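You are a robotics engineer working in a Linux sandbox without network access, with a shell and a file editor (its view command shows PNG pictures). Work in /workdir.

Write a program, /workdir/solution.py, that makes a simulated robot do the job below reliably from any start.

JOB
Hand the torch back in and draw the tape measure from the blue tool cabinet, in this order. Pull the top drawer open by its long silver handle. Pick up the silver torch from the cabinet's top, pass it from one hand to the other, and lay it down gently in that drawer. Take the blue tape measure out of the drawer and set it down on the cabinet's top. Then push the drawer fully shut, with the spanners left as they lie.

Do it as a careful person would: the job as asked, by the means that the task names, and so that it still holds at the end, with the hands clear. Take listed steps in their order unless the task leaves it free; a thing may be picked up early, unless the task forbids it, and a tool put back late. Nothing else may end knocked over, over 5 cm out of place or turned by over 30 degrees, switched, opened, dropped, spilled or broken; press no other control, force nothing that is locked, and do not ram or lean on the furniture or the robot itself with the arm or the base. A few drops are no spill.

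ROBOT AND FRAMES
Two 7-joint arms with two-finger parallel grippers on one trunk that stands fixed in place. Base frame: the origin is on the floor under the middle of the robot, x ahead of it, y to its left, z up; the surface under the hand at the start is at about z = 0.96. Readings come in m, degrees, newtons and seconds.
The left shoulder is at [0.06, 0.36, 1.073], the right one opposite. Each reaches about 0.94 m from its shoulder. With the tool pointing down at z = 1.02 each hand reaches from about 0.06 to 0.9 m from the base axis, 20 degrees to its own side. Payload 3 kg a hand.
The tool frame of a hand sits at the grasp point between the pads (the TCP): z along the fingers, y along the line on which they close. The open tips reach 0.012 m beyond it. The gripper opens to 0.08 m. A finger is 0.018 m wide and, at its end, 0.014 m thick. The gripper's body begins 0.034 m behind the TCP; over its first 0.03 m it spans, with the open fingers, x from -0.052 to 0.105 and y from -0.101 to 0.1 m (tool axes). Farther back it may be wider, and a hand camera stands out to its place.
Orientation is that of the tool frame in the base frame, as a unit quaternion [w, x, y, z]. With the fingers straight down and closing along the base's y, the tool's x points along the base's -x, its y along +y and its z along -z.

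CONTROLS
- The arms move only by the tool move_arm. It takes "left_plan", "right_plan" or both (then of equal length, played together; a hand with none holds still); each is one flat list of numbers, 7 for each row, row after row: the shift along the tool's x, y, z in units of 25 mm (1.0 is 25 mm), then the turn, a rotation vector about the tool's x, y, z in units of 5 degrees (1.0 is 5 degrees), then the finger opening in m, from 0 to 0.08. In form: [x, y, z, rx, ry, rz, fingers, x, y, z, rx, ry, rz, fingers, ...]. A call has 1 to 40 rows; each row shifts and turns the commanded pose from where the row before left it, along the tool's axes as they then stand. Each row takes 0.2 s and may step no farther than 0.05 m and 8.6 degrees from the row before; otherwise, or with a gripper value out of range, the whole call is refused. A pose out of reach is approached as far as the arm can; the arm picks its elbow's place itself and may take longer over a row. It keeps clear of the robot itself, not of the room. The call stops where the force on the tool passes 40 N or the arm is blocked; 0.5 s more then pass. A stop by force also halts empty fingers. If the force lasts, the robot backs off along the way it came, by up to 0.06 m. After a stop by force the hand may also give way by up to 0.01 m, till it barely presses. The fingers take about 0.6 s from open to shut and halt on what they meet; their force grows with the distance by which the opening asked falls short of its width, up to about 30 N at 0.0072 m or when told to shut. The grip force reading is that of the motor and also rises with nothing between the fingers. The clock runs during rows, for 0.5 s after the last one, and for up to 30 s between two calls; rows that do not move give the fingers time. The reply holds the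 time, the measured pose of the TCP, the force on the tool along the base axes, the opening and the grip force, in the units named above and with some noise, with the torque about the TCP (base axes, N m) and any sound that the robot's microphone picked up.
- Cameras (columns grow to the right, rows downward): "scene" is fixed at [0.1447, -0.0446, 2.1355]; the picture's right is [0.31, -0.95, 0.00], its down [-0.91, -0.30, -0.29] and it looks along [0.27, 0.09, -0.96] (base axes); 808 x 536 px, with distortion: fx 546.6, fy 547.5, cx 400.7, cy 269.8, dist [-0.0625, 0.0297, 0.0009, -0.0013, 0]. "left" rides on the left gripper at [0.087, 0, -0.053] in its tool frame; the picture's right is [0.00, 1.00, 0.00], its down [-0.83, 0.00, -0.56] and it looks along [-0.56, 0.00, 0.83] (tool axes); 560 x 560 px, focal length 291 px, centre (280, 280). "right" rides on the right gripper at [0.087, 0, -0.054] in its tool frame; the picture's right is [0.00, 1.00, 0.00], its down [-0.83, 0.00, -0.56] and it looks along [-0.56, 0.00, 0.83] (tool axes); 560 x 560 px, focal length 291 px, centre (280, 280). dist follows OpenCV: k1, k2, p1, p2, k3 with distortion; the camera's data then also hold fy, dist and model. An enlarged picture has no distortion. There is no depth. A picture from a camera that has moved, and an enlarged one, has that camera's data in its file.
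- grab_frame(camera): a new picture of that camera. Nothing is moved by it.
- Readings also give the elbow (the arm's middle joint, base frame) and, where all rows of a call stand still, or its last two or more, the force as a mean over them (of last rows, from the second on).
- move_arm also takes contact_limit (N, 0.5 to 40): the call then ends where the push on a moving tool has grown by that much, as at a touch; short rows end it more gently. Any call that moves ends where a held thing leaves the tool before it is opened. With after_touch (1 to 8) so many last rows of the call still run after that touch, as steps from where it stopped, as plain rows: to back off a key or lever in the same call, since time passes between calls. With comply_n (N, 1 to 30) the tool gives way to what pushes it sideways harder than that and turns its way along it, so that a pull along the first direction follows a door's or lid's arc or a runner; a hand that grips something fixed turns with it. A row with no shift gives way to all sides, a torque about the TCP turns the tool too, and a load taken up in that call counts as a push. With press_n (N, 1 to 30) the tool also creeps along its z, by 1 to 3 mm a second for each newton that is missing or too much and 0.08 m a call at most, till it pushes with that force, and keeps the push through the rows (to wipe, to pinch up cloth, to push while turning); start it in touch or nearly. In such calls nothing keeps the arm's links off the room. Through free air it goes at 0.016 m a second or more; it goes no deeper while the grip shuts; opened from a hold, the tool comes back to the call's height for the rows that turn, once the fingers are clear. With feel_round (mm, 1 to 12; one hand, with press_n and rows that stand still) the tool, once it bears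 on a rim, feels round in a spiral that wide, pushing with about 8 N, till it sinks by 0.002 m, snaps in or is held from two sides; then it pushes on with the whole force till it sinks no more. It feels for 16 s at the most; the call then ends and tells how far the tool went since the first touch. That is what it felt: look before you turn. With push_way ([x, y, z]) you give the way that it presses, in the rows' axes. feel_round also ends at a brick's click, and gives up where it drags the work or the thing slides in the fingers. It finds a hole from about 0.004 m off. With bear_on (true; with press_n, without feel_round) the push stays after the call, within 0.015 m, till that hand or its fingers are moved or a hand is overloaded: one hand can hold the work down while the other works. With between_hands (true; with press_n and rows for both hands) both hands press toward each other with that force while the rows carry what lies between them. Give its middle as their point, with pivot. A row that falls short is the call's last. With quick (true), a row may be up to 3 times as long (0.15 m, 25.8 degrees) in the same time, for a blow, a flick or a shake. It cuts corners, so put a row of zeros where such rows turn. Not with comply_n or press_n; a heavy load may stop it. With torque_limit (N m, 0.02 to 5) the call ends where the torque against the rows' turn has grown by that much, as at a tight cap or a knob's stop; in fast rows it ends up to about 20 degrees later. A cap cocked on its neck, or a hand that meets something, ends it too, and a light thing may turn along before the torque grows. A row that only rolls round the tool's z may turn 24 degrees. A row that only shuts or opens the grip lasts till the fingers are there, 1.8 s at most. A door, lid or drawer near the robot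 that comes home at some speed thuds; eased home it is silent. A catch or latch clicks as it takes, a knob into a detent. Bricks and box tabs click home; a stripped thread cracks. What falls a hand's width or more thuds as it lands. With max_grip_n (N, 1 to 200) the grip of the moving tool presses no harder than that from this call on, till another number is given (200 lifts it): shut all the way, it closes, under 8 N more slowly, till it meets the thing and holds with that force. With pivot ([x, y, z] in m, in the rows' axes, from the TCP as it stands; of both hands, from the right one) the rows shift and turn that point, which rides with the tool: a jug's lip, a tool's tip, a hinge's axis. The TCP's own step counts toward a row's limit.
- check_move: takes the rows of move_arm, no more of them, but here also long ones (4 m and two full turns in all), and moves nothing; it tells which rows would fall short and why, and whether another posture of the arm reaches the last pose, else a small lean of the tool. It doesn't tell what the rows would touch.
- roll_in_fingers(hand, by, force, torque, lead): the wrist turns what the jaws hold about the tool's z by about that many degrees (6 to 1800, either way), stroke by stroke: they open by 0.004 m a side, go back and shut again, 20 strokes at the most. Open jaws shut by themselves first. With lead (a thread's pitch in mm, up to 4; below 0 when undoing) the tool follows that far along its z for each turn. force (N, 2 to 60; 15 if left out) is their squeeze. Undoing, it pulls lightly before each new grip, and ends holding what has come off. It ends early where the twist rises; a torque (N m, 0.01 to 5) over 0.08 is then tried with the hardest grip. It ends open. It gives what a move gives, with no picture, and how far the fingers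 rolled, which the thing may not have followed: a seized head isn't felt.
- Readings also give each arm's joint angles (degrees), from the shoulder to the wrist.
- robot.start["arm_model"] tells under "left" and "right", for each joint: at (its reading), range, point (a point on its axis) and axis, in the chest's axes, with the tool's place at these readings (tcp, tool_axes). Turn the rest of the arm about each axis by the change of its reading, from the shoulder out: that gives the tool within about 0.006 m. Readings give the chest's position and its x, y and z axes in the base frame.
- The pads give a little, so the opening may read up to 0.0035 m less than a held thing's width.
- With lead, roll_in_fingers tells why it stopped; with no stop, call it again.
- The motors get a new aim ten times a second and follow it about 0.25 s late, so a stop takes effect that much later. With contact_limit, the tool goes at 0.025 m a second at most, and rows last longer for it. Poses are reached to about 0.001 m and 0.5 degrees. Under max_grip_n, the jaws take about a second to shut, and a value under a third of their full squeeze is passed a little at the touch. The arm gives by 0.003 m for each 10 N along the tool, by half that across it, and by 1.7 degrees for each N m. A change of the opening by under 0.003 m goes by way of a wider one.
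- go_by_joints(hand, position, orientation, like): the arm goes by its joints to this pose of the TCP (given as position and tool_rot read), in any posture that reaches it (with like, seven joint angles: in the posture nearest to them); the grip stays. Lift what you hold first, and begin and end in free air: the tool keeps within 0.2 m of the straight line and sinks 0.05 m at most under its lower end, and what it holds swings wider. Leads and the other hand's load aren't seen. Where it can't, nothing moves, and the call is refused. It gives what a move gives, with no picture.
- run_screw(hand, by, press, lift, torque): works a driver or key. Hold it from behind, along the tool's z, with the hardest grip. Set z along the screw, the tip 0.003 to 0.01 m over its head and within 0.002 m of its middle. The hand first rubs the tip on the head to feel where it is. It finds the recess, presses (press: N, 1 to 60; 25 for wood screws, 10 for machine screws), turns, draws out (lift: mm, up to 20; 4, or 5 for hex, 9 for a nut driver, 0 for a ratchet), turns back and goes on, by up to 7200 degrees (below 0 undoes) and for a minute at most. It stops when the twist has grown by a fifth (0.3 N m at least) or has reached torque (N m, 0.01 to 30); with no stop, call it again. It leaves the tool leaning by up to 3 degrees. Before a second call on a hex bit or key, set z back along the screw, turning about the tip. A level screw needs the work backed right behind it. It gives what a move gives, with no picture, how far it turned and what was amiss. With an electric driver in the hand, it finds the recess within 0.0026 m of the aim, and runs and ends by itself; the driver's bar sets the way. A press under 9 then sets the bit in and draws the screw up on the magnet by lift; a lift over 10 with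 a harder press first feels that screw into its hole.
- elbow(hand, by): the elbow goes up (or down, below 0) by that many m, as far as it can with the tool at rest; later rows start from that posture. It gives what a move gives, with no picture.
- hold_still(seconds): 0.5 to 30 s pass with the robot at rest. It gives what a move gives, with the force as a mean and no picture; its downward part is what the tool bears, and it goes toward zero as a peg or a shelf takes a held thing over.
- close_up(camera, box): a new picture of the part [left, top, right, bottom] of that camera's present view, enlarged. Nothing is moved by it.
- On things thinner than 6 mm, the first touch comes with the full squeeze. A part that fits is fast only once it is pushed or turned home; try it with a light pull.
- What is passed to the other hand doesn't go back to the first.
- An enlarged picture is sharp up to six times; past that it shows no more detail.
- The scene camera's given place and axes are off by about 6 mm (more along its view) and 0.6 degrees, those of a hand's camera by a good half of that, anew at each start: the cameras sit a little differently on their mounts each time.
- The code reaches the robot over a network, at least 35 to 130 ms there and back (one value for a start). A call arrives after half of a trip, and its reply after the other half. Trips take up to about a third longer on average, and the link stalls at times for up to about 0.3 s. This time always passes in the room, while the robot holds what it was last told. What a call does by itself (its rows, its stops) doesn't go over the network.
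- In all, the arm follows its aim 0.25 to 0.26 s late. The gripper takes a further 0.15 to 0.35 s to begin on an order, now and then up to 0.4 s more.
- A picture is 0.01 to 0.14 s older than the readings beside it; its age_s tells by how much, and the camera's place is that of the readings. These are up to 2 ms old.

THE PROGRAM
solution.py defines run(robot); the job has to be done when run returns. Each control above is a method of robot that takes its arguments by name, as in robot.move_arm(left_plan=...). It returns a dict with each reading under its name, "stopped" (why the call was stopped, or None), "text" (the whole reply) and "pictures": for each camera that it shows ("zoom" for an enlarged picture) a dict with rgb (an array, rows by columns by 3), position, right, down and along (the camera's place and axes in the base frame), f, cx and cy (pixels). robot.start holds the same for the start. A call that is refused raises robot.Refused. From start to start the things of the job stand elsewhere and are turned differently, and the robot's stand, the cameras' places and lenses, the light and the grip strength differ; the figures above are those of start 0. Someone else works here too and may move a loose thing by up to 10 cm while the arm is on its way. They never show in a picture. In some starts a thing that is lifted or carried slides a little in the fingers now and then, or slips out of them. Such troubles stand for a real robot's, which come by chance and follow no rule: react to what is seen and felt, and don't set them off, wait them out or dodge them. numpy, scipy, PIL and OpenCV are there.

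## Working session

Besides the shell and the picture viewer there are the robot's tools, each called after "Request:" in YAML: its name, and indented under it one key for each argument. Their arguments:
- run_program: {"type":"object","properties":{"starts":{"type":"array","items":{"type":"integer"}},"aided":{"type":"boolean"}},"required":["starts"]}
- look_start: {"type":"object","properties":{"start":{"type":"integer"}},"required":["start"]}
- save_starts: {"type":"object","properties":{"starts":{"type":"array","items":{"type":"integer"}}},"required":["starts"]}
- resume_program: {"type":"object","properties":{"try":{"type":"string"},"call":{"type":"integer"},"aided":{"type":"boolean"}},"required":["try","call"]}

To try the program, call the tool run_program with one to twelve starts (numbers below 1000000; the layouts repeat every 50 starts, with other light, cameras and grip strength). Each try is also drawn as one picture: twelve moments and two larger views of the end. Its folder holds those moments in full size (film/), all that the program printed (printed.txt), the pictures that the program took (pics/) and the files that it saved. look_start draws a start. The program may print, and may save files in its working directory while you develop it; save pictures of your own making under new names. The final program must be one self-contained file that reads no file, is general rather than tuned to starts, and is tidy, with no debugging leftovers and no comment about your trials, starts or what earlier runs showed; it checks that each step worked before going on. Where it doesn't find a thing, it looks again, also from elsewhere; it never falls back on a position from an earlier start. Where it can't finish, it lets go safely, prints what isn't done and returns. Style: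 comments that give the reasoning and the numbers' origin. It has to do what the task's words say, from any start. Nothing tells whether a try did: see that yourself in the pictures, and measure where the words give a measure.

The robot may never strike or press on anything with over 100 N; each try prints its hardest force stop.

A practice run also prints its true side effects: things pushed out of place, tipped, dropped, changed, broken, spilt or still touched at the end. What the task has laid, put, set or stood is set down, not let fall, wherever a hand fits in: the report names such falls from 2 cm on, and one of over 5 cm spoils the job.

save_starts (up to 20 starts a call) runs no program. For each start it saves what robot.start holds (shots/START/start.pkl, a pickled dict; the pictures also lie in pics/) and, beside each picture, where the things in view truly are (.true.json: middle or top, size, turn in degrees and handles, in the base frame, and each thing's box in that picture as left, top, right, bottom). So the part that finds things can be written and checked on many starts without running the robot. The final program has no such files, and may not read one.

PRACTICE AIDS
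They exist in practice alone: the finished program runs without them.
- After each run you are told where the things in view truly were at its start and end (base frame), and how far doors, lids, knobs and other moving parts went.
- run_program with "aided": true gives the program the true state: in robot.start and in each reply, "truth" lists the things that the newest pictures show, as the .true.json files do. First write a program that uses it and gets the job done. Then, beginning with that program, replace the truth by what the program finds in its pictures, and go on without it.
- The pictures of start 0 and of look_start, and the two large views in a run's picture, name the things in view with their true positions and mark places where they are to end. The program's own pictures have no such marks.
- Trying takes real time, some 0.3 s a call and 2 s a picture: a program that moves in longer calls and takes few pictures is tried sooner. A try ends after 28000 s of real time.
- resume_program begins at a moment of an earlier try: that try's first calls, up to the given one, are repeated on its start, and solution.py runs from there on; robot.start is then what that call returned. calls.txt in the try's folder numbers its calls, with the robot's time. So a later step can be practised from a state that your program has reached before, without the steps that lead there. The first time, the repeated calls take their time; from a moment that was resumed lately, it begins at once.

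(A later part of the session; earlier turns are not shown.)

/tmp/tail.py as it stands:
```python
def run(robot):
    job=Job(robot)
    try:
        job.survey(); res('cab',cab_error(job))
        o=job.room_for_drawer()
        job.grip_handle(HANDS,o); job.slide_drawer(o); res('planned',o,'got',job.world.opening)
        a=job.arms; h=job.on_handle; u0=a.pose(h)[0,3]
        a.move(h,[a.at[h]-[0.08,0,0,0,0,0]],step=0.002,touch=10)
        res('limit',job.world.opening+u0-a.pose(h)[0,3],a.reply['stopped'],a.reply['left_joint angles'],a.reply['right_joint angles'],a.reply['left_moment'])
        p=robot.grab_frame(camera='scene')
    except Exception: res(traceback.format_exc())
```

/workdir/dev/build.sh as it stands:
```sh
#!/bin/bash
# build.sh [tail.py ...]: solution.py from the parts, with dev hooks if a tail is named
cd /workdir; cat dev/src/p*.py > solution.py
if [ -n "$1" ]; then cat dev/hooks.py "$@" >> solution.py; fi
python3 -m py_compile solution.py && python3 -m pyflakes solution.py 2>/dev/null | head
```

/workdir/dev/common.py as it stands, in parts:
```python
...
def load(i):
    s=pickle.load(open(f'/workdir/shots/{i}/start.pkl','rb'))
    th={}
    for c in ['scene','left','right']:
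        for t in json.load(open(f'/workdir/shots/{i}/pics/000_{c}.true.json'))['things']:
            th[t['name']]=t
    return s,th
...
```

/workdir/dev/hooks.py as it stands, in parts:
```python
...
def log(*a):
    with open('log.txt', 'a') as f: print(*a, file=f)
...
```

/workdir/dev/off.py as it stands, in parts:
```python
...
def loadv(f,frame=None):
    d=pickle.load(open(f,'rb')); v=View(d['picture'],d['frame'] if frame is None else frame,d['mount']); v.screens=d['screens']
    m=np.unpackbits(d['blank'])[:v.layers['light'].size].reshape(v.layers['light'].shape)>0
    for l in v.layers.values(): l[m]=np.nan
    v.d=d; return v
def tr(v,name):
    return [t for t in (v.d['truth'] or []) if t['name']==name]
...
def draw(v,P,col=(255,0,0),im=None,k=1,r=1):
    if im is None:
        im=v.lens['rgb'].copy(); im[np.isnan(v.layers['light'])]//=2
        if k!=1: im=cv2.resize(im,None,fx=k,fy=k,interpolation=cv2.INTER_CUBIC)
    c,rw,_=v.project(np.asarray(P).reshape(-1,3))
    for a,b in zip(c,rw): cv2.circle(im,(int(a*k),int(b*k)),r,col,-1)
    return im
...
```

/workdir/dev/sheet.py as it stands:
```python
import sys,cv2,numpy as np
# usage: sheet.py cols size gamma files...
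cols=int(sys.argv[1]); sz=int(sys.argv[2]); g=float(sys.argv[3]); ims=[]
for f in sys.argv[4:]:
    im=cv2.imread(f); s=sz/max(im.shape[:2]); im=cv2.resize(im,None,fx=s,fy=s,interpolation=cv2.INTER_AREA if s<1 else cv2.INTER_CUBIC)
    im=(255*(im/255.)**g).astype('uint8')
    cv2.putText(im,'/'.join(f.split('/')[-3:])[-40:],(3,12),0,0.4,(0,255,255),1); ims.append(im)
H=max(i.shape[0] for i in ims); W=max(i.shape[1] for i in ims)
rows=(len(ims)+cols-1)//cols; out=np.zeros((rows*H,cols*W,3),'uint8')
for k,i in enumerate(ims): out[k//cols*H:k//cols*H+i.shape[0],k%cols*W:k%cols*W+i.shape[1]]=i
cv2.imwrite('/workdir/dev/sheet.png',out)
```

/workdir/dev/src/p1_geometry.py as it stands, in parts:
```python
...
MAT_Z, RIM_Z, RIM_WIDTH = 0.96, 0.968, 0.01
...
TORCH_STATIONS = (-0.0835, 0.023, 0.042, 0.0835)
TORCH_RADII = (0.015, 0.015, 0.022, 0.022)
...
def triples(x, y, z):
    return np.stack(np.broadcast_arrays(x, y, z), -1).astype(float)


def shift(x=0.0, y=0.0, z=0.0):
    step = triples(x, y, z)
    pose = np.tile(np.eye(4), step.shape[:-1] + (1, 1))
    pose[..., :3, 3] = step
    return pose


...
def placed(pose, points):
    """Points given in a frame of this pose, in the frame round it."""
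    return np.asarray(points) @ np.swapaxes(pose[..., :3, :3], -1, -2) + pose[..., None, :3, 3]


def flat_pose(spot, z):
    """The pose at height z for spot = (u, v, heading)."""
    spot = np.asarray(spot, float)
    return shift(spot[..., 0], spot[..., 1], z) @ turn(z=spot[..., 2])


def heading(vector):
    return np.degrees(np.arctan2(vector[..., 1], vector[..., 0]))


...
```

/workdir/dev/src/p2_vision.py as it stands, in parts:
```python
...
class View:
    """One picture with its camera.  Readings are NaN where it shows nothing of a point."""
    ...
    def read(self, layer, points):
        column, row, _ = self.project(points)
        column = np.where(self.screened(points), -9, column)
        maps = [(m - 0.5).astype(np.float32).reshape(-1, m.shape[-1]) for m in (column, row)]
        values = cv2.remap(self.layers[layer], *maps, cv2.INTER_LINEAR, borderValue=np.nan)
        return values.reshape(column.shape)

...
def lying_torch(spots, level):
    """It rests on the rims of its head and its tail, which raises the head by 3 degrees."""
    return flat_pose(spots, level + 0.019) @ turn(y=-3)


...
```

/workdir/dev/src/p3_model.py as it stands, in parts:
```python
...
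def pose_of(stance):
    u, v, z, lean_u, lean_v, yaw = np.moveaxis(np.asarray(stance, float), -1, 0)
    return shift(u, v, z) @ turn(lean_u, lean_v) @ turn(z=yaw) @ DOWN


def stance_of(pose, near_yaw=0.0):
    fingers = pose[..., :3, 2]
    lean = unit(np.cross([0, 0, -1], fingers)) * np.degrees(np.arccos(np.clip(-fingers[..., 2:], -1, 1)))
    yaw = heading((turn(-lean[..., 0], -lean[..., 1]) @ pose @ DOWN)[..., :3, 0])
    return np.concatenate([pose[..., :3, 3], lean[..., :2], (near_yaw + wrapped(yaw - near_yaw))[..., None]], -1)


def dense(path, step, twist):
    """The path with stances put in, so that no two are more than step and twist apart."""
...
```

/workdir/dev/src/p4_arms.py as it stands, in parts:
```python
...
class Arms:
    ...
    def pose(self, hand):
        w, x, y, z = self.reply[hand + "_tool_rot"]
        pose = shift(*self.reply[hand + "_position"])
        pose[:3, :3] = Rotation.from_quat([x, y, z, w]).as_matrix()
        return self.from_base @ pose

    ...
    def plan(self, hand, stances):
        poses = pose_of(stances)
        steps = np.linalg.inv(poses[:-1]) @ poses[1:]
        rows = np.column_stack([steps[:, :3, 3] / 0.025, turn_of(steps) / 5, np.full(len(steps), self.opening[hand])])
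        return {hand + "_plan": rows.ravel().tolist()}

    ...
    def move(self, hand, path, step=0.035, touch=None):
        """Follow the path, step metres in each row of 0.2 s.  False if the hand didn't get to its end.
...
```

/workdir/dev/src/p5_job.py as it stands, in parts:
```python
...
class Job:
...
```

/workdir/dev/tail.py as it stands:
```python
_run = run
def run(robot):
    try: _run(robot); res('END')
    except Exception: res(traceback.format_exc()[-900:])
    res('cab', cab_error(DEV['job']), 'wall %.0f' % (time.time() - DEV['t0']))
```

```bash
cd /workdir; dev/sm 20; for s in 1 5 6; do dev/lg $s open_drawer 170 | grep -v -E "^ (File|~|try|job|out|self|raise)|\^" | head -14; done
```

```text
== 020_start1
   #17 t38 L n40 [-0.27 0.094 0.916] [-0. -90. -90.] w0.0239 F [4.0, -7.8, 0.4] SHORT
   #18 t38 L n25 [-0.27 0.094 0.916] [-0. -90. -90.] w0.0239 F [3.7, -3.3, -0.6] T20 SHORT
   #19 t40 L n40 [-0.27 0.094 0.916] [-0. -90. -90.] w0.0239 F [4.0, -3.4, -0.8] T10 SHORT
   #21 t43 L n14 [-0.28 0.095 0.916] [-0. -90. -90.] w0.0600 F [0.7, -0.4, 0.0] SHORT
  !!  line 1261, in release_handle <run_path>.Stuck: the hand could not leave the handle
   cab [1.09 -0.07 0.38] wall 37
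== 020_start2
   open 0.267 tape true depth -0.005 lat 0.095 yaw -149 err [-1. -0.] spanners 3
   #81 inhand [0.3 -3.2 0.3] yaw 2.8 tilt 84 M [-0.01, 
   END
   cab [0.21 2.51 -0.04] wall 164
== 020_start3
   open 0.338 tape true depth -0.177 lat 0.048 yaw 177 err [1. 0.] spanners 3
   #40 inhand [5.7 0. -3.3] yaw -0.9 tilt 0 M [0.08, -0
   #56 inhand [-7.9 -2.8 -0.9] yaw -2.8 tilt 85 M [0.03
   #79 t174 L n20 [-0.181 0.05 1.164] [0. -0. 176.] w0.0318 F [-0.3, -0.8, -2.9] STOP6: the arm was blocked (upper arm on something outside)
   #81 t176 L n16 [-0.058 0.044 1.164] [-0. 0. -173.] w0.0318 F [1.0, -0.1, -2.3] STOP7: the arm was blocked (upper arm on something outside)
   END
   cab [-0.21 1.34 0.08] wall 142
== 020_start4
   #17 t38 L n34 [-0.225 0.05 0.916] [1. -90. -90.] w0.0240 F [2.7, -2.7, -0.5] SHORT
   #18 t38 L n22 [-0.225 0.05 0.916] [1. -90. -90.] w0.0240 F [2.1, -1.9, -0.7] T20 SHORT
   open 0.312 tape true depth -0.214 lat 0.082 yaw 12 err [1. -0.] spanners 3
   #41 inhand [9.9 0.4 -2.3] yaw 0.0 tilt 0 M [0.05, 0.
   #57 inhand [-8.6 -2.2 17.] yaw -2.7 tilt 90 M [0.04,
   #59 inhand [-10.9 -3.6 7.1] yaw -3.7 tilt 90 M [-0.0
   END
   cab [0.66 2.19 0.03] wall 151
== 020_start5
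   #17 t38 L n34 [-0.251 0.146 0.916] [0. -90. -90.] w0.0240 F [2.1, -4.3, 0.9] SHORT
   #18 t38 L n17 [-0.253 0.146 0.916] [-0. -90. -90.] w0.0240 F [3.6, -5.6, 1.6] T20 SHORT
   #19 t40 L n32 [-0.256 0.146 0.916] [-1. -90. -90.] w0.0240 F [3.9, -8.1, 2.4] T10 SHORT
   #21 t42 L n15 [-0.259 0.146 0.916] [-2. -89. -91.] w0.0599 F [0.2, -0.1, 0.4] SHORT
  !!  line 1261, in release_handle <run_path>.Stuck: the hand could not leave the handle
   cab [-0.44 0.65 0.33] wall 36
== 020_start6
   #21 t49 L n14 [-0.432 0.148 0.992] [-0. -74. -90.] w0.0599 F [0.5, 0.7, 0.1] SHORT
  !!  line 1261, in release_handle <run_path>.Stuck: the hand could not leave the handle
   cab [-1.48 0.59 0.07] wall 30
>> open_drawer [] wall 21
#10 t18 R n20 [-0.202 -0.634 1.298] [-0. 0. -24.] w0.0801 F [0.0, -0.2, 0.7] q [-13 -33 -21 114 -11 97 -8] 
#12 t23 L n20 [-0.058 0.095 1.077] [0. -55. -90.] w0.0602 F [0.2, -0.1, -0.9] q [-22 -33 49 152 -67 2 9] 
#13 t26 L n12 [-0.058 0.096 0.916] [-0. -90. -90.] w0.0602 F [-0.7, -0.5, -0.6] q [-48 -99 123 155 43 -28 -12] 
#14 t28 L n1 [-0.028 0.095 0.917] [-0. -90. -90.] w0.0602 F [-0.3, 0.9, 0.3] q [-55 -99 120 150 41 -31 -12] T8 
#15 t30 L n3 [-0.028 0.095 0.916] [-0. -90. -90.] w0.0239 F [0.4, 0.8, -0.1] q [-55 -99 120 150 42 -31 -12] 
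#16 t31 L n5 [-0.047 0.095 0.916] [-0. -90. -90.] w0.0239 F [1.8, -2.6, 0.1] q [-50 -99 122 153 44 -29 -12] 
#17 t38 L n40 [-0.27 0.094 0.916] [-0. -90. -90.] w0.0239 F [4.0, -7.8, 0.4] q [20 -92 134 172 38 25 7] SHORT 
#18 t38 L n25 [-0.27 0.094 0.916] [-0. -90. -90.] w0.0239 F [3.7, -3.3, -0.6] q [20 -92 134 172 38 25 7] T20 SHORT 
#19 t40 L n40 [-0.27 0.094 0.916] [-0. -90. -90.] w0.0239 F [4.0, -3.4, -0.8] q [20 -92 134 173 38 25 7] T10 SHORT 
#20 t42 L n3 [-0.27 0.094 0.916] [-0. -90. -90.] w0.0600 F [0.3, 0.1, -0.4] q [20 -92 134 173 38 25 7] 
#21 t43 L n14 [-0.28 0.095 0.916] [-0. -90. -90.] w0.0600 F [0.7, -0.4, 0.0] q [23 -91 134 173 37 28 8] SHORT 
RES Traceback (most recent call last):
<run_path>.Stuck: the hand could not leave the handle
>> open_drawer [] wall 21
#10 t18 R n18 [-0.185 -0.614 1.3] [-0. 0. -30.] w0.0799 F [0.6, 0.9, -0.6] q [-14 -33 -24 113 -13 97 -6] 
#12 t23 L n20 [-0.056 0.146 1.075] [-0. -55. -90.] w0.0597 F [0.2, 0.6, -0.4] q [-10 -40 44 160 -53 5 -1] 
#13 t26 L n12 [-0.058 0.147 0.916] [0. -90. -90.] w0.0597 F [0.7, -0.3, -0.5] q [-35 -99 128 160 49 -19 -12] 
#14 t28 L n1 [-0.026 0.147 0.916] [0. -90. -90.] w0.0597 F [-0.5, -0.1, 0.5] q [-43 -99 124 156 46 -24 -11] T8 
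#15 t30 L n3 [-0.026 0.147 0.916] [0. -90. -90.] w0.0240 F [-1.1, 0.5, 0.9] q [-43 -99 124 156 46 -24 -11] 
#16 t32 L n5 [-0.047 0.146 0.916] [0. -90. -90.] w0.0240 F [3.4, 1.9, 2.2] q [-37 -99 127 159 48 -21 -11] 
#17 t38 L n34 [-0.251 0.146 0.916] [0. -90. -90.] w0.0240 F [2.1, -4.3, 0.9] q [-9 -86 127 143 164 -33 -130] SHORT 
#18 t38 L n17 [-0.253 0.146 0.916] [-0. -90. -90.] w0.0240 F [3.6, -5.6, 1.6] q [-8 -86 128 143 164 -33 -129] T20 SHORT 
#19 t40 L n32 [-0.256 0.146 0.916] [-1. -90. -90.] w0.0240 F [3.9, -8.1, 2.4] q [-8 -85 128 144 164 -33 -129] T10 SHORT 
#20 t42 L n3 [-0.256 0.146 0.916] [-1. -90. -90.] w0.0599 F [1.6, -0.6, -0.3] q [-8 -85 128 144 163 -33 -129] 
#21 t42 L n15 [-0.259 0.146 0.916] [-2. -89. -91.] w0.0599 F [0.2, -0.1, 0.4] q [-7 -84 128 144 163 -33 -129] SHORT 
RES Traceback (most recent call last):
<run_path>.Stuck: the hand could not leave the handle
>> open_drawer [] wall 12
#10 t18 R n20 [-0.331 -0.607 1.3] [0. 0. -29.] w0.0799 F [-0.2, -0.3, -1.3] q [-15 -33 -23 113 -12 97 -7] 
#12 t22 L n18 [-0.058 0.148 1.077] [-0. -55. -90.] w0.0602 F [0.1, -0.5, -0.4] q [5 -5 19 134 -94 18 19] 
#13 t25 L n12 [-0.059 0.148 0.916] [-0. -90. -90.] w0.0602 F [0.3, 0.6, -0.4] q [14 22 22 141 -146 80 73] 
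#14 t27 L n1 [-0.029 0.149 0.916] [-0. -90. -90.] w0.0602 F [-0.5, -0.1, -0.7] q [13 25 21 136 -148 77 72] T8 
#15 t29 L n3 [-0.029 0.149 0.916] [0. -90. -90.] w0.0236 F [-1.4, 2.1, 0.4] q [13 25 21 136 -148 77 72] 
#16 t31 L n5 [-0.046 0.149 0.916] [0. -90. -90.] w0.0236 F [4.1, 3.1, -0.7] q [13 24 21 139 -147 79 73] 
#17 t39 L n40 [-0.36 0.148 0.916] [0. -90. -90.] w0.0236 F [3.0, 3.5, -0.3] q [36 11 49 167 -96 98 83] 
#18 t40 L n1 [-0.367 0.149 0.916] [0. -90. -90.] w0.0236 F [2.7, 3.7, -0.1] q [37 11 49 167 -95 98 84] 
#19 t43 L n10 [-0.397 0.148 0.916] [-0. -90. -90.] w0.0236 F [3.5, -0.1, -0.1] q [49 10 45 167 -88 98 84] T10 
#20 t45 L n3 [-0.397 0.148 0.916] [-0. -90. -90.] w0.0599 F [0.3, 0.0, 0.0] q [49 10 45 167 -88 98 84] 
#21 t49 L n14 [-0.432 0.148 0.992] [-0. -74. -90.] w0.0599 F [0.5, 0.7, 0.1] q [130 -33 -32 174 -81 97 59] SHORT 
RES Traceback (most recent call last):
<run_path>.Stuck: the hand could not leave the handle
```

```bash
cd /workdir; dev/lg 3 draw_tape 200 | grep -E "^#|grasp" | head -22; python3 - <<'E'
import pickle
s=pickle.load(open('/workdir/shots/3/start.pkl','rb'))
for h in ('left','right'): print(h,s['arm_model'][h])
E
```

```text
#66 t150 R n20 [-0.156 -0.633 1.301] [0. 0. -24.] w0.0800 F [-0.7, -0.2, 0.0] q [0 -35 -28 113 -16 99 -3] 
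#68 t157 L n30 [-0.177 0.049 1.017] [0. -0. 176.] w0.0719 F [0.7, -0.1, 0.6] q [131 -76 -67 145 -64 91 -85] 
<< grasp left cost 0.18 [-0.176 0.049 0.895 -0. 0. 175.837] open 0.072 w 0.036 firm True
#70 t160 L n11 [-0.18 0.05 0.964] [0. -0. 176.] w0.0719 F [-0.7, -0.1, 0.4] q [131 -77 -75 148 -70 87 -84] T6 
#72 t163 L n9 [-0.18 0.049 0.925] [0. -0. 176.] w0.0719 F [0.1, -0.1, -0.3] q [131 -77 -81 150 -76 83 -83] T6 
#74 t165 L n7 [-0.18 0.051 0.895] [0. -0. 176.] w0.0719 F [-0.2, 1.2, 0.4] q [131 -77 -86 151 -80 81 -82] T6 
#75 t167 L n3 [-0.18 0.051 0.894] [0. -0. 176.] w0.0318 F [0.0, 0.4, 0.3] q [131 -77 -86 151 -80 81 -82] 
#76 t168 L n2 [-0.18 0.05 0.898] [0. -0. 176.] w0.0318 F [-0.5, -1.3, -3.6] q [132 -77 -85 150 -80 81 -83] 
#77 t172 L n14 [-0.18 0.05 1.017] [-0. -0. 176.] w0.0318 F [0.3, 0.3, -2.9] q [131 -77 -67 145 -64 92 -85] 
#79 t174 L n20 [-0.181 0.05 1.164] [0. -0. 176.] w0.0318 F [-0.3, -0.8, -2.9] q [135 -70 -51 130 -49 104 -87] STOP6: the arm was blocked (upper arm on something outside)
#81 t176 L n16 [-0.058 0.044 1.164] [-0. 0. -173.] w0.0318 F [1.0, -0.1, -2.3] q [137 -67 -61 115 -56 103 -90] STOP7: the arm was blocked (upper arm on something outside)
#83 t181 L n12 [0.183 0.032 1.079] [0. 0. -149.] w0.0318 F [-1.1, 0.4, -1.5] q [52 30 -32 81 16 74 -130] 
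#84 t185 L n16 [0.184 0.032 1.01] [0. 0. -149.] w0.0318 F [0.3, 0.4, -2.6] q [53 32 -32 87 18 66 -132] T4 
#85 t187 L n10 [0.184 0.033 1.003] [0. 0. -149.] w0.0318 F [1.2, -0.3, -3.1] q [53 33 -32 88 18 65 -132] T3 STOP8: touch
#86 t189 L n3 [0.184 0.033 1.003] [0. 0. -149.] w0.0517 F [0.7, 0.5, 0.3] q [53 33 -32 88 18 65 -132] 
#87 t191 L n8 [0.183 0.032 1.074] [0. 0. -149.] w0.0517 F [-0.5, -0.2, -0.2] q [52 30 -32 81 16 74 -130] 
#90 t197 L n27 [-0.396 0.096 1.075] [0. -55. -90.] w0.0598 F [-0.1, 0.0, 1.0] q [92 -49 24 166 -35 81 28] 
#91 t200 L n12 [-0.396 0.096 0.914] [0. -90. -90.] w0.0598 F [-0.1, 0.7, -0.8] q [75 19 48 156 -61 108 88] 
#92 t202 L n1 [-0.366 0.096 0.914] [0. -90. -90.] w0.0598 F [-0.1, -0.2, -0.2] q [72 17 46 159 -65 105 87] T8 
#93 t204 L n3 [-0.366 0.096 0.916] [0. -90. -90.] w0.0241 F [0.4, 0.6, 5.2] q [72 16 46 159 -64 105 87] 
#94 t213 L n40 [-0.055 0.096 0.916] [-0. -90. -90.] w0.0241 F [-3.3, -4.5, 1.3] q [40 12 15 158 -126 87 80] 
#95 t216 L n15 [-0.03 0.096 0.916] [-0. -90. -90.] w0.0241 F [-10.6, -1.4, 3.9] q [38 13 13 156 -130 85 80] T20 ['heard: click']
left {'at': [7.79, -1.72, 1.08, 98.57, 0.03, 83.16, 8.85], 'range': [[-164.0, 164.0], [-99.0, 99.0], [-164.0, 164.0], [6.0, 174.0], [-164.0, 164.0], [-33.0, 179.0], [-209.0, 119.0]], 'point': [[0.06, 0.36, 0.0], [0.06, 0.36, 0.0], [0.0506, 0.3613, 0.3159], [0.1321, 0.3486, 0.3183], [0.5185, 0.2883, 0.3545], [0.5185, 0.2883, 0.3545], [0.6055, 0.2747, 0.2474]], 'axis': [[0.0, 0.0, -1.0], [0.1355, 0.9908, 0.0], [0.0297, -0.0041, -0.9996], [0.1542, 0.988, 0.0006], [-0.981, 0.153, 0.1193], [0.1541, 0.9881, 0.0], [0.0001, 0.0, 1.0]], 'slides': [False, False, False, False, False, False, False], 'tcp': [0.6054, 0.2747, 0.1474], 'tool_axes': [[-1.0, 0.0003, 0.0001], [0.0003, 1.0, 0.0], [-0.0001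, 0.0, -1.0]]}
right {'at': [18.85, 2.98, 4.69, 83.24, -0.25, 93.79, 23.53], 'range': [[-164.0, 164.0], [-99.0, 99.0], [-164.0, 164.0], [6.0, 174.0], [-164.0, 164.0], [-33.0, 179.0], [-209.0, 119.0]], 'point': [[0.06, -0.36, 0.0], [0.06, -0.36, 0.0], [0.0755, -0.3547, 0.3156], [0.1511, -0.3218, 0.3113], [0.4975, -0.1714, 0.419], [0.4975, -0.1714, 0.419], [0.5782, -0.1363, 0.312]], 'axis': [[0.0, 0.0, 1.0], [-0.323, 0.9464, 0.0], [0.0492, 0.0168, 0.9987], [-0.3993, 0.9168, 0.0043], [0.9149, 0.3981, 0.0661], [-0.399, 0.9169, 0.0], [0.0, 0.0, -1.0]], 'slides': [False, False, False, False, False, False, False], 'tcp': [0.5782, -0.1363, 0.212], 'tool_axes': [[-1.0, 0.0002, 0.0], [0.0002, 1.0, 0.0], [0.0, 0.0, -1.0]]}
```

```bash
cd /workdir; ls runs/020_start3/film; python3 dev/sheet.py 3 600 0.8 $(ls runs/020_start3/film/*.png | sed -n '5,10p')
```

```text
00_0s.png
01_18s.png
02_29s.png
03_55s.png
04_68s.png
05_89s.png
06_103s.png
07_124s.png
08_143s.png
09_176s.png
10_197s.png
11_228s.png
```

View /workdir/dev/sheet.png

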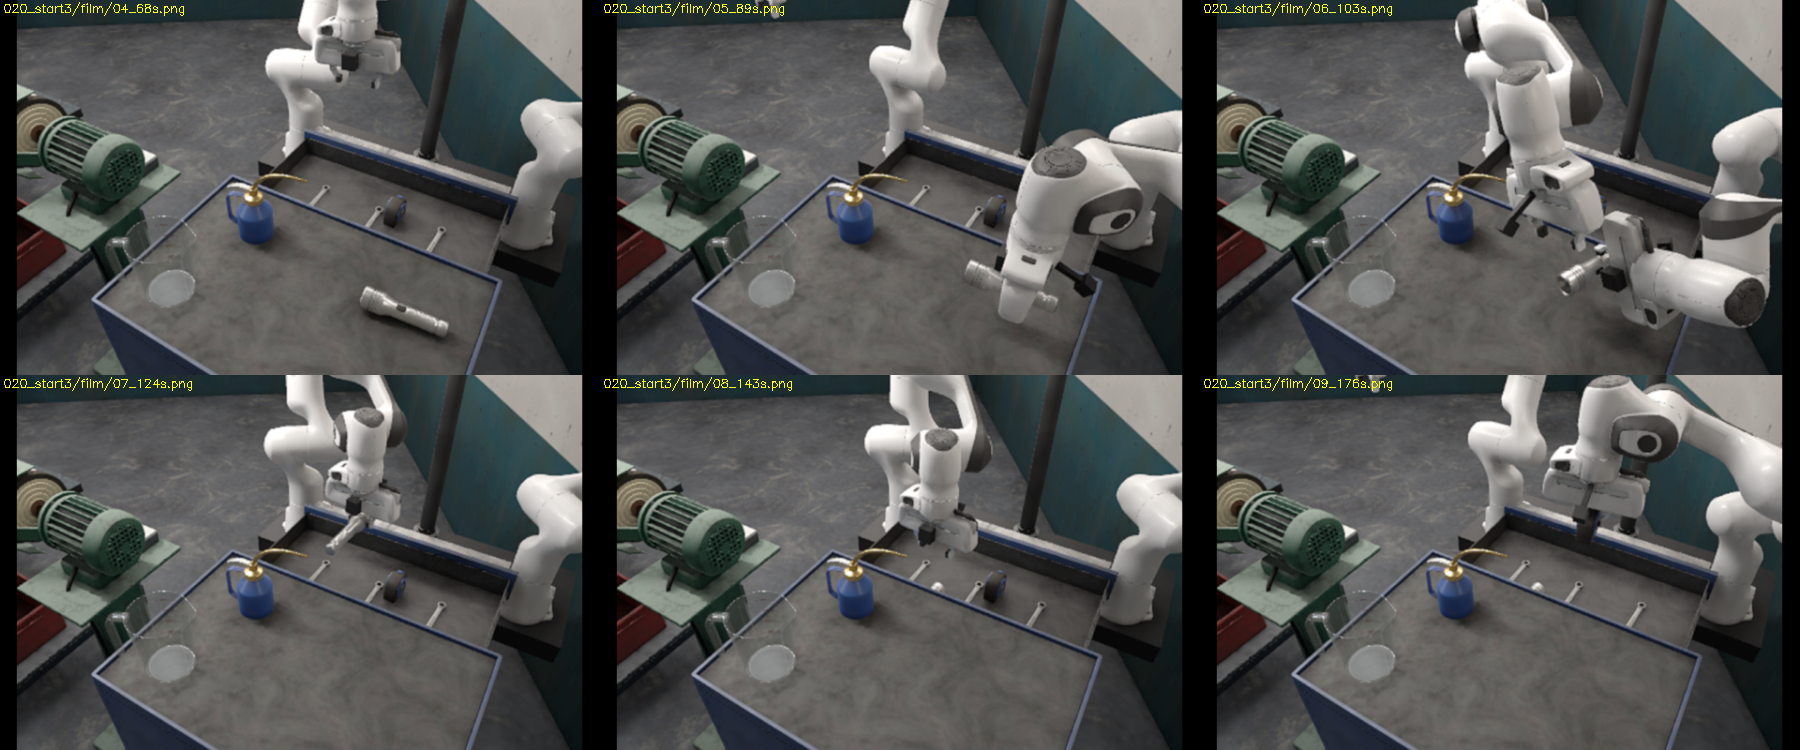

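```bash
cd /workdir; cat > dev/x1.py <<'E'
def quat(P):
    x, y, z, w = Rotation.from_matrix(P[:3, :3]).as_quat(); return [w, x, y, z]
def run(robot):
    job = Job(robot); a = job.arms; R = a.robot.r
    def show(tag, h='left'): log(tag, 't%.1f' % a.reply['time_s'], stance_of(a.pose(h)).round(3), np.round(a.reply[h + '_joint angles']).astype(int), a.reply[h + '_elbow'], a.reply['stopped'])
    a.move('right', [np.r_[0.33, -0.6, 1.3, 0, 0, -25]])
    a.move('left', [np.r_[0.35, 0.1, 1.3, 0, 0, 0]]); show('a')
    a.move('left', [np.r_[0.35, 0.1, 1.3, 0, 0, -90]]); show('yaw-90')
    a.reply = R.elbow(hand='left', by=0.3); show('elbow'); log(a.reply['text'][:300])
    a.move('left', [np.r_[0.35, 0.1, 1.3, 0, 0, -180]]); show('yaw-180')
    a.reply = R.elbow(hand='left', by=0.3); show('elbow')
    a.reply = R.elbow(hand='left', by=0.3); show('elbow')
    a.move('left', [np.r_[0.35, 0.1, 1.3, 0, 0, -90]]); show('yaw-90')
    for x, end in ((.36, .12), (.41, .12), (.46, .12), (.51, .14), (.56, .19), (.61, .24)):
        for y in (0.06, 0.11):
            s = np.r_[x - .03, y, 1.22, 0, -90, -90]; P = pose_of(s)
            try: a.reply = R.go_by_joints(hand='left', position=P[:3, 3].tolist(), orientation=quat(P), like=[40, -10, 20, 150, -120, 60, 70])
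            except R.Refused as e: log('refused', x, y, str(e)[:200]); continue
            a.at['left'] = s; show('GO')
            pinch = np.r_[x, y, .916, 0, -90, -90]; e = pinch + [end - x, 0, 0, 0, 0, 0]
            base = [pinch + [-.03, 0, 0, 0, 0, 0], pinch, e]
            for tag, more in (('pull', []), ('old', [[-0.03, 0, 0, 0, 0, 0], [-0.035, 0, 0.03, 0, 5, 0], [-0.03, 0, 0.16, 0, 35, 0]]),
                              ('side', [[-0.025, 0, 0, 0, 0, 0], [-0.025, -0.03, 0.04, 0, 10, 0], [-0.01, -0.07, 0.16, 0, 45, 0]]),
                              ('up', [[-0.025, 0, 0, 0, 0, 0], [-0.025, 0, 0.3, 0, 0, 0]])):
                st = dense([s, *base, *[e + m for m in more]], 0.035, 8)
                if len(st) > 41: st = dense([s, *base, *[e + m for m in more]], 0.045, 10)
                t = R.check_move(**a.plan('left', st))['text']
                log('   ', tag, len(st), 'OK' if 'every row' in t else t.split('(', 1)[-1][:110])
E
dev/build.sh dev/x1.py dev/tail.py
```

```text
(no output)
```

Request:
run_program:
  starts: [6]
  aided: true

```text
start 6: the program ran to its end; ended at 38 s after 68 calls; force stops 0; side effects: none; picture: runs/021_start6/film.png
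truly, at the start (base frame, m): top tool cabinet drawer middle [0.771, -0.04, 0.872], slid to 0.0 (shut 0.0, open 0.375); torch middle [0.824, 0.18, 0.982], turned -143.0 degrees; tool cabinet top top [0.87, -0.04, 0.96], turned -90.0 degrees; oil can middle [0.722, -0.23, 1.053], turned -80.0 degrees
truly, at the end (base frame, m): top tool cabinet drawer middle [0.771, -0.04, 0.872], slid to 0.0 (shut 0.0, open 0.375); torch middle [0.824, 0.18, 0.982], turned -143.0 degrees; tool cabinet top top [0.87, -0.04, 0.96], turned -90.0 degrees; oil can middle [0.722, -0.23, 1.053], turned -80.0 degrees
truly, parts that move: top tool cabinet drawer slides from 0 (shut) to 375 (open) mm: 0 at the start, 0 to 0 on the way, 0 at the end
```

```bash
cd /workdir; dev/lg 6 . 170 | grep -v '^#'
```

```text
a t5.6 [0.35 0.101 1.301 0.115 -0.114 0.115] [18 -30 17 112 8 96 33] [-0.0303, 0.3602, 1.3863] None
yaw-90 t8.6 [0.35 0.1 1.3 0.001 0.162 -90.486] [36 -28 4 113 2 95 -51] [-0.0073, 0.3987, 1.3894] None
elbow t9.5 [0.35 0.1 1.3 0. 0.162 -90.162] [36 -28 4 113 2 95 -50] [-0.0073, 0.3987, 1.3894] None
time_s: 9.5
left_position: [0.3496, 0.1002, 1.3004]
left_tool_rot: [-0.001, 0.708, 0.706, -0.001]
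left_ft_force: [0.1, -0.8, -0.5]
left_moment: [0.0, 0.0, 0.03]
left_gripper_width: 0.0802
left_grip_force: 0.1
left_joint angles: [35.8, -27.8, 4.3, 112.6, 2.1, 95.2, -50.4]
left_elbow: [-0.0073, 0.3987
yaw-180 t12.5 [0.35 0.1 1.301 0. 0.115 -180.] [53 -28 -8 112 -4 95 -134] [0.0232, 0.4263, 1.39] None
elbow t13.4 [0.35 0.1 1.301 -0. 0.115 -179.885] [53 -28 -8 112 -4 95 -134] [0.0232, 0.4263, 1.39] None
elbow t14.3 [0.35 0.1 1.301 -0. 0.115 -179.885] [53 -28 -8 112 -4 95 -134] [0.0232, 0.4263, 1.39] None
yaw-90 t17.4 [0.35 0.1 1.3 0. 0.162 -90.] [34 -28 5 112 2 95 -51] [-0.0065, 0.3947, 1.3915] None
GO t20.4 [0.33 0.06 1.22 0. -90. -89.771] [45 -45 22 159 -90 58 29] [-0.0837, 0.4601, 1.3491] None
 pull 18 row 17: the arm would meet the robot's body; short by 0.011 m and 0.0 degrees; no clear posture reaches the la
 old 24 row 17: the arm would meet the robot's body; short by 0.011 m and 0.0 degrees; another posture of the arm reac
 side 26 row 17: the arm would meet the robot's body; short by 0.011 m and 0.0 degrees; another posture of the arm reac
 up 28 row 17: the arm would meet the robot's body; short by 0.011 m and 0.0 degrees; no clear posture reaches the la
GO t21.9 [0.33 0.11 1.22 -0.09 -89.943 -90.114] [60 -54 6 166 -95 64 24] [-0.05, 0.5358, 1.326] None
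 pull 18 OK
 old 24 OK
 side 26 OK
 up 28 OK
GO t24.2 [0.38 0.06 1.22 0.271 -90.171 -89.77] [21 -45 32 155 -94 42 35] [-0.1205, 0.3809, 1.3472] None
 pull 20 row 19: the arm would meet the robot's body; short by 0.011 m and 0.0 degrees; no clear posture reaches the la
 old 26 row 19: the arm would meet the robot's body; short by 0.011 m and 0.0 degrees; another posture of the arm reac
 side 28 row 19: the arm would meet the robot's body; short by 0.011 m and 0.0 degrees; another posture of the arm reac
 up 30 row 19: the arm would meet the robot's body; short by 0.011 m and 0.0 degrees; no clear posture reaches the la
GO t25.8 [0.38 0.11 1.22 0.181 -90.229 -89.77] [36 -49 16 161 -101 46 32] [-0.1061, 0.4486, 1.3381] None
 pull 20 OK
 old 26 OK
 side 28 OK
 up 30 OK
GO t27.4 [0.43 0.06 1.22 0. -90.115 -89.885] [21 -36 27 150 -104 43 40] [-0.0681, 0.3705, 1.3715] None
 pull 21 row 20: the arm would meet the robot's body; short by 0.011 m and 0.0 degrees; no clear posture reaches the la
 old 27 row 20: the arm would meet the robot's body; short by 0.011 m and 0.0 degrees; another posture of the arm reac
 side 29 row 20: the arm would meet the robot's body; short by 0.011 m and 0.0 degrees; another posture of the arm reac
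 up 31 row 20: the arm would meet the robot's body; short by 0.011 m and 0.0 degrees; no clear posture reaches the la
GO t29.0 [0.43 0.11 1.22 -0.36 -90.114 -90.115] [30 -41 14 156 -110 43 39] [-0.0792, 0.4127, 1.3642] None
 pull 21 OK
 old 27 OK
 side 29 OK
 up 31 OK
GO t30.5 [0.48 0.06 1.22 0.09 -90.057 -89.885] [20 -27 23 144 -112 44 43] [-0.026, 0.3594, 1.3904] None
 pull 22 OK
 old 28 row 22: the arm would meet the robot's body; short by 0.021 m and 0.0 degrees; another posture of the arm reac
 side 30 row 22: the arm would meet the robot's body; short by 0.015 m and 0.0 degrees; another posture of the arm reac
 up 32 row 22: the arm would meet the robot's body; short by 0.015 m and 0.0 degrees; no clear posture reaches the la
GO t31.8 [0.48 0.11 1.22 0. -90.115 -89.885] [20 -33 18 149 -118 39 46] [-0.0504, 0.3717, 1.3791] None
 pull 22 OK
 old 28 OK
 side 30 OK
 up 32 OK
GO t33.4 [0.53 0.06 1.22 0.18 -90. -89.771] [19 -20 21 138 -118 44 44] [0.0195, 0.3433, 1.396] None
 pull 22 OK
 old 28 OK
 side 30 OK
 up 32 OK
GO t34.7 [0.53 0.11 1.22 -0.18 -90. -90.] [19 -25 14 142 -124 39 48] [-0.0062, 0.3611, 1.3939] None
 pull 22 OK
 old 28 OK
 side 30 OK
 up 32 OK
GO t36.2 [0.58 0.06 1.22 0.18 -90. -89.771] [19 -12 17 131 -122 43 45] [0.0628, 0.3386, 1.4002] None
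 pull 22 OK
 old 28 OK
 side 30 OK
 up 32 OK
GO t37.8 [0.58 0.109 1.22 0. -90.115 -89.885] [24 -16 7 135 -129 40 48] [0.0457, 0.3549, 1.3992] None
 pull 22 OK
 old 28 row 25: the arm would meet the robot's body; short by 0.029 m and 7.0 degrees; another posture of the arm reac
 side 30 OK
 up 32 OK
RES END
RES cab [640. -40. 0.] wall 26
```

```bash
cd /workdir; dev/lg 4 hand_in_torch 150 | grep -E "^#|inhand|<<|find" | sed -E 's/ q \[[^]]*\]//; s/ F \[[^]]*\]//; s/pics.*//' | head -40; grep "view v" runs/020_start4/log.txt | head -12 | cut -c1-90; cat > dev/t1.py <<'E'
exec(open('/workdir/dev/off.py').read())
def true_torch(v):
    t=tr(v,'torch')[0]; F=v.d['frame']; c=placed(F,[t['centre']])[0]
    return lying_torch([c[0],c[1],t['yaw']+heading(F[:3,0])],MAT_Z)
a=np.radians(np.arange(0,360,8))
rings=np.vstack([triples(s,r*np.cos(a),r*np.sin(a)) for s,r in zip(TORCH_STATIONS,TORCH_RADII)])
ims=[]
for d,n in (('020_start4',5),('020_start4',6),('020_start4',7),('020_start2',5),('020_start2',6),('020_start2',7)):
    v=loadv('/workdir/runs/%s/v%02d.pkl'%(d,n))
    k=600/v.layers['light'].shape[0]
    im=draw(v,placed(true_torch(v),rings),k=k); ims.append(cv2.resize(im,(600,600)))
show(ims,3,g=0.8)
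E
python3 dev/t1.py
```

```text
#32 t77 R n18 [-0.128 -0.648 1.301] [-0. -0. -17.] w0.0798 
#34 t83 L n24 [0.281 0.117 1.053] [-1. -1. -64.] w0.0660 
<< grasp left cost 0.15 [0.279 0.12 0.982 -0.974 -0.481 -63.72] open 0.066 w 0.03 firm True
<< now [0.294 0.096 0.979 -62.946] true [0.29 0.099 0.982 -64.969 0.]
#36 t84 L n1 [0.284 0.115 1.053] [-1. -1. -64.] w0.0660 T6 
#37 t86 L n9 [0.284 0.114 1.013] [-1. -1. -64.] w0.0660 T6 
<< now [0.291 0.093 0.979 -66.101] true [0.29 0.099 0.982 -64.969 0.]
#39 t88 L n7 [0.281 0.112 0.982] [-1. -1. -64.] w0.0660 T6 
#40 t90 L n3 [0.281 0.112 0.982] [-1. -1. -64.] w0.0293 
#41 t91 L n2 [0.282 0.111 0.987] [-1. -1. -64.] w0.0293 
 inhand [9.9 0.4 -2.3] yaw 0.0 tilt 0 M [0.05, 0.02, 0.04] 
#42 t94 L n10 [0.282 0.113 1.057] [-1. -1. -64.] w0.0293 
 inhand [10.7 0.8 -2.2] yaw 0.0 tilt 0 M [0.04, 0.03, 0.02] 
#45 t98 L n12 [0.153 0.149 1.031] [-37. 19. -27.] w0.0293 
 inhand [10.6 0.4 -2.4] yaw -2.5 tilt 42 M [0.07, 0.05, -0.02] 
#47 t107 R n37 [0.203 0.052 1.099] [39. -17. 156.] w0.0798 
#50 t111 R n19 [0.226 0.109 1.033] [39. -17. 156.] w0.0798 T5 
#51 t114 R n3 [0.226 0.108 1.033] [39. -17. 156.] w0.0423 
#52 t116 L n3 [0.153 0.149 1.031] [-38. 19. -27.] w0.0799 
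#53 t118 L n6 [0.179 0.204 1.097] [-38. 19. -27.] w0.0799 
#55 t122 L n20 [-0.194 0.603 1.301] [-0. 0. 32.] w0.0799 
#57 t130 R n28 [-0.218 -0.086 1.018] [0. 0. -5.] w0.0416 
 inhand [-8.6 -2.2 17.] yaw -2.7 tilt 90 M [0.04, 0.09, 0.02] 
#59 t139 R n40 [-0.139 -0.086 0.888] [-0. -0. -5.] w0.0416 T4 
 inhand [-10.9 -3.6 7.1] yaw -3.7 tilt 90 M [-0.05, -0.34, -0.03] 
#60 t142 R n13 [-0.08 -0.086 0.883] [-0. -0. -5.] w0.0416 T4 
 inhand [-10.9 -3.2 4.3] yaw -3.7 tilt 90 M [-0.04, -0.17, -0.01] 
#61 t144 R n10 [-0.079 -0.086 0.88] [-0. -0. -5.] w0.0416 T3 STOP5: touch
 inhand [-11.3 -3.1 3.6] yaw -3.7 tilt 90 M [-0.01, -0.02, 0.0] 
#62 t146 R n3 [-0.08 -0.086 0.88] [0. 0. -5.] w0.0636 
#63 t149 R n15 [-0.078 -0.087 1.018] [0. 0. -5.] w0.0636 
 find_torch [0.068 -0.104 0.871 -2.313] q0.77 true [-0.01 -0.102 0.869 172.031 108.] 1.1s
<< now [0.068 -0.104 0.871 -2.313] true [-0.01 -0.102 0.869 172.031 108.]
#67 t158 R n28 [-0.212 0.082 1.019] [-0. 0. -169.] w0.0715 
<< grasp right cost 0.18 [-0.213 0.082 0.895 -0. -0.001 -169.545] open 0.072 w 0.036 firm True
<< now [-0.212 0.084 0.885 10.569] true [-0.214 0.082 0.886 12.031 1.]
#69 t161 R n11 [-0.211 0.084 0.966] [-0. 0. -170.] w0.0715 T6 
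<< now [-0.212 0.084 0.885 10.732] true [-0.214 0.082 0.886 12.031 1.]
#71 t164 R n9 [-0.212 0.084 0.927] [-0. 0. -170.] w0.0715 T6 
<< now [-0.211 0.084 0.885 10.313] true [-0.214 0.082 0.886 12.031 1.]
  view v01 left  ['survey', 'views_of_top', 'view_from']
  view v02 right  ['survey', 'views_of_top', 'view_from']
  view v03 right  ['look_in_drawer', 'views_of_drawer', 'view_from']
  view v04 right  ['look_in_drawer', 'views_of_drawer', 'view_from']
  view v05 left zoom ['close_in', 'g', 'look_again']
  view v06 left zoom ['close_in', 'g', 'look_again']
  view v07 left  ['hand_in_torch', 'g', 'pass_torch']
  view v08 right  ['hand_in_torch', 'g', 'pass_torch']
  view v09 left  ['hand_in_torch', 'g', 'pass_torch']
  view v10 right  ['hand_in_torch', 'g', 'set_down']
  view v11 right zoom ['set_down', 'g', 'look_again']
  view v12 right  ['set_down', 'g', 'look_again']
```

View /workdir/dev/sheet.png

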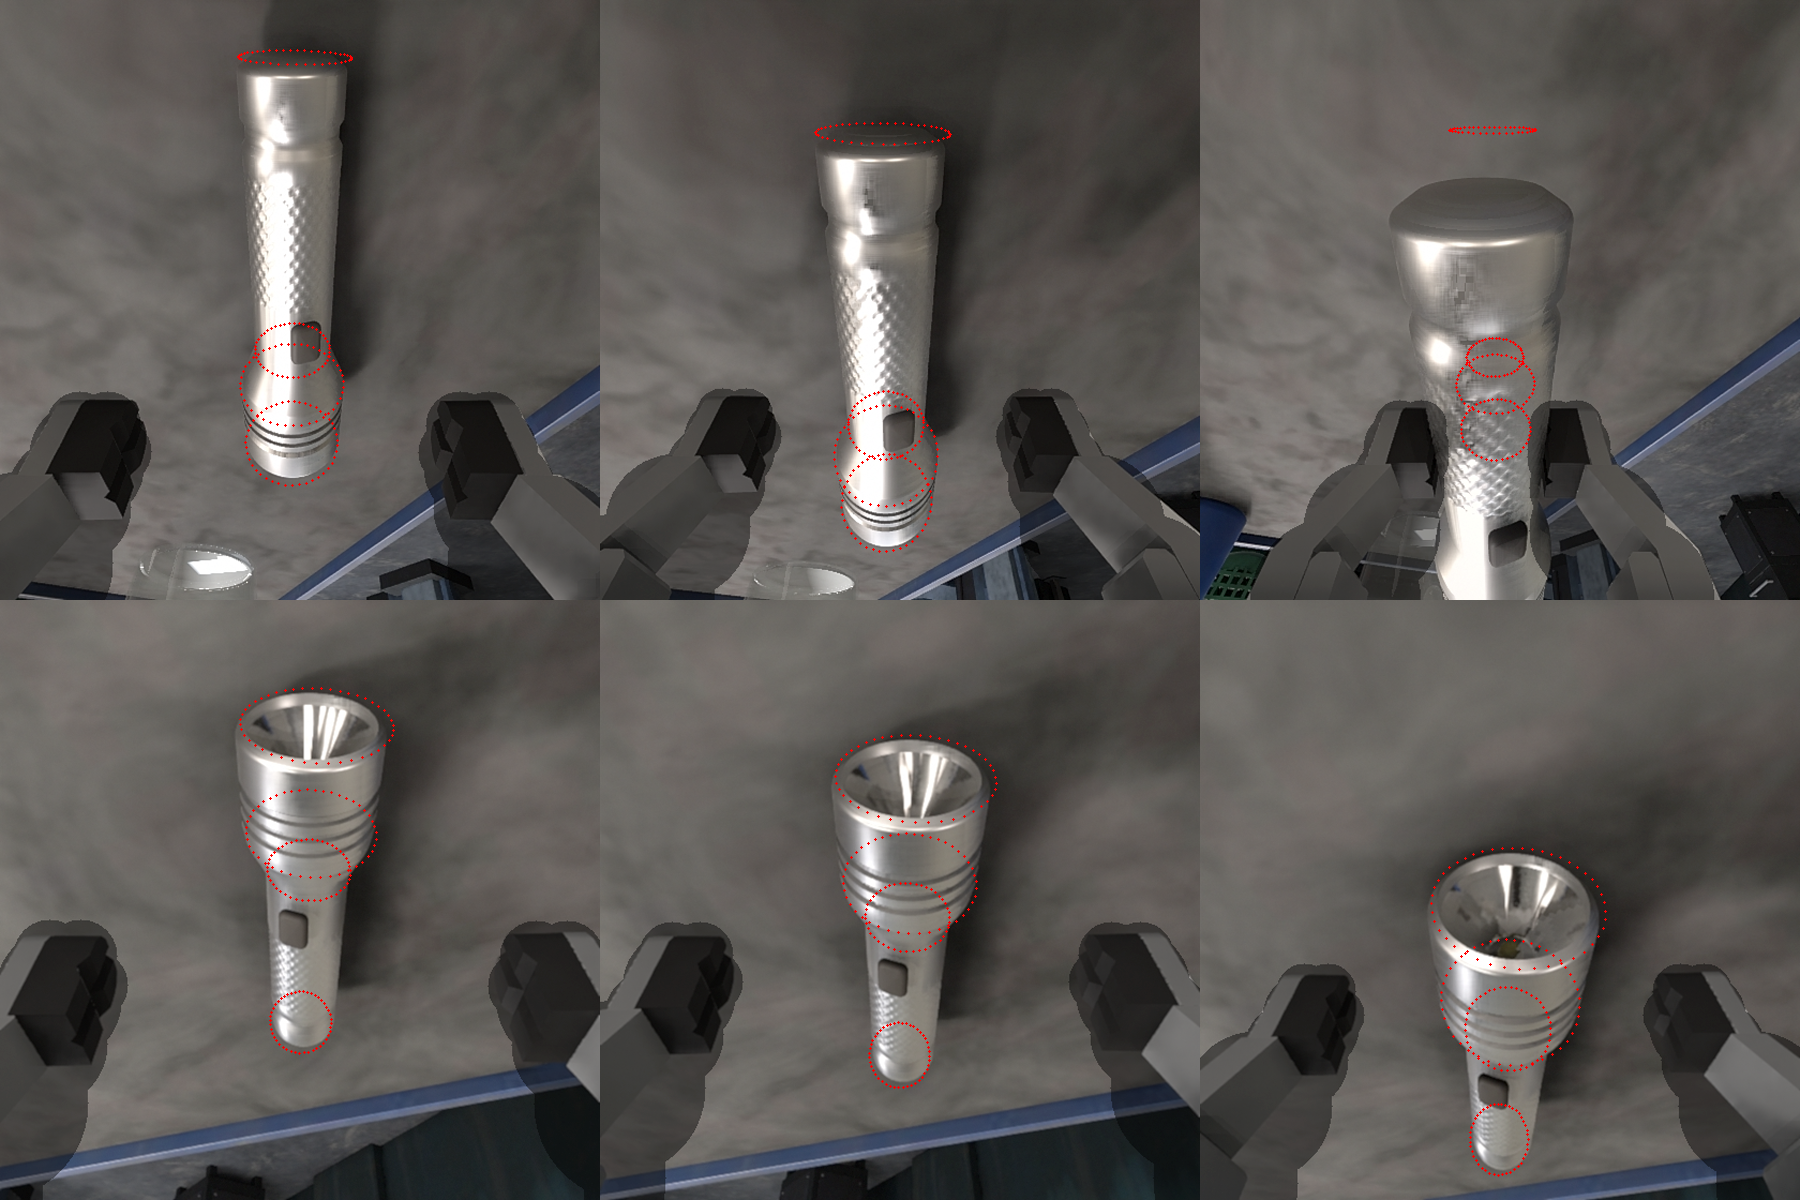

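```bash
cd /workdir; cat > dev/t1.py <<'E'
exec(open('/workdir/dev/off.py').read())
from common import load
ims=[]
for i in (0,30,48):
    s,th=load(i); t=th['tool cabinet top']; F=np.linalg.inv(flat_pose([*t['top'][:2],t['yaw']+90],0)@shift(-0.23))
    v=View(s['pictures']['scene'],F); im=v.lens['rgb'].copy()
    for vv,col in ((0.8,(255,0,0)),(1.0,(255,255,0)),(1.2,(0,255,0))):
        im=draw(v,triples(np.arange(-1,1.5,0.05),vv,0),col,im,r=2)
    print(i,placed(F,[[0,0,0]]),heading(F[:3,0]))
    ims.append(im)
s,th=load(30); ims.append(cv2.resize(s['pictures']['left']['rgb'],(808,536)))
show(ims,2,g=0.7)
ys=[load(i)[1]['tool cabinet top']['top'][:2] for i in range(50)]; print(ys)
E
python3 dev/t1.py
```

```text
0 [[-0.44 -0.01  0.  ]] 0.0
30 [[-0.39 -0.21  0.  ]] 45.00000000000001
48 [[-0.54  0.04  0.  ]] -45.00000000000001
[[0.67, 0.01], [0.77, 0.01], [0.67, -0.04], [0.72, 0.01], [0.72, 0.06], [0.72, -0.04], [0.87, -0.04], [0.72, 0.01], [0.67, 0.06], [0.72, 0.01], [0.67, -0.04], [0.67, 0.01], [0.77, 0.06], [0.77, 0.01], [0.62, 0.11], [0.72, -0.04], [0.72, 0.06], [0.67, -0.04], [0.72, 0.01], [0.82, 0.11], [0.72, -0.04], [0.77, 0.06], [0.72, -0.04], [0.67, -0.04], [0.72, -0.04], [0.67, 0.01], [0.72, 0.01], [0.67, 0.01], [0.72, 0.01], [0.77, 0.01], [0.587, -0.29], [0.72, -0.04], [0.77, 0.06], [0.82, 0.11], [0.72, 0.01], [0.72, 0.01], [0.77, 0.01], [0.72, 0.06], [0.72, 0.06], [0.82, 0.11], [0.72, 0.01], [0.72, -0.09], [0.72, 0.01], [0.72, -0.04], [0.72, -0.04], [0.72, 0.01], [0.77, -0.04], [0.72, 0.01], [0.573, 0.516], [0.77, 0.01]]
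```

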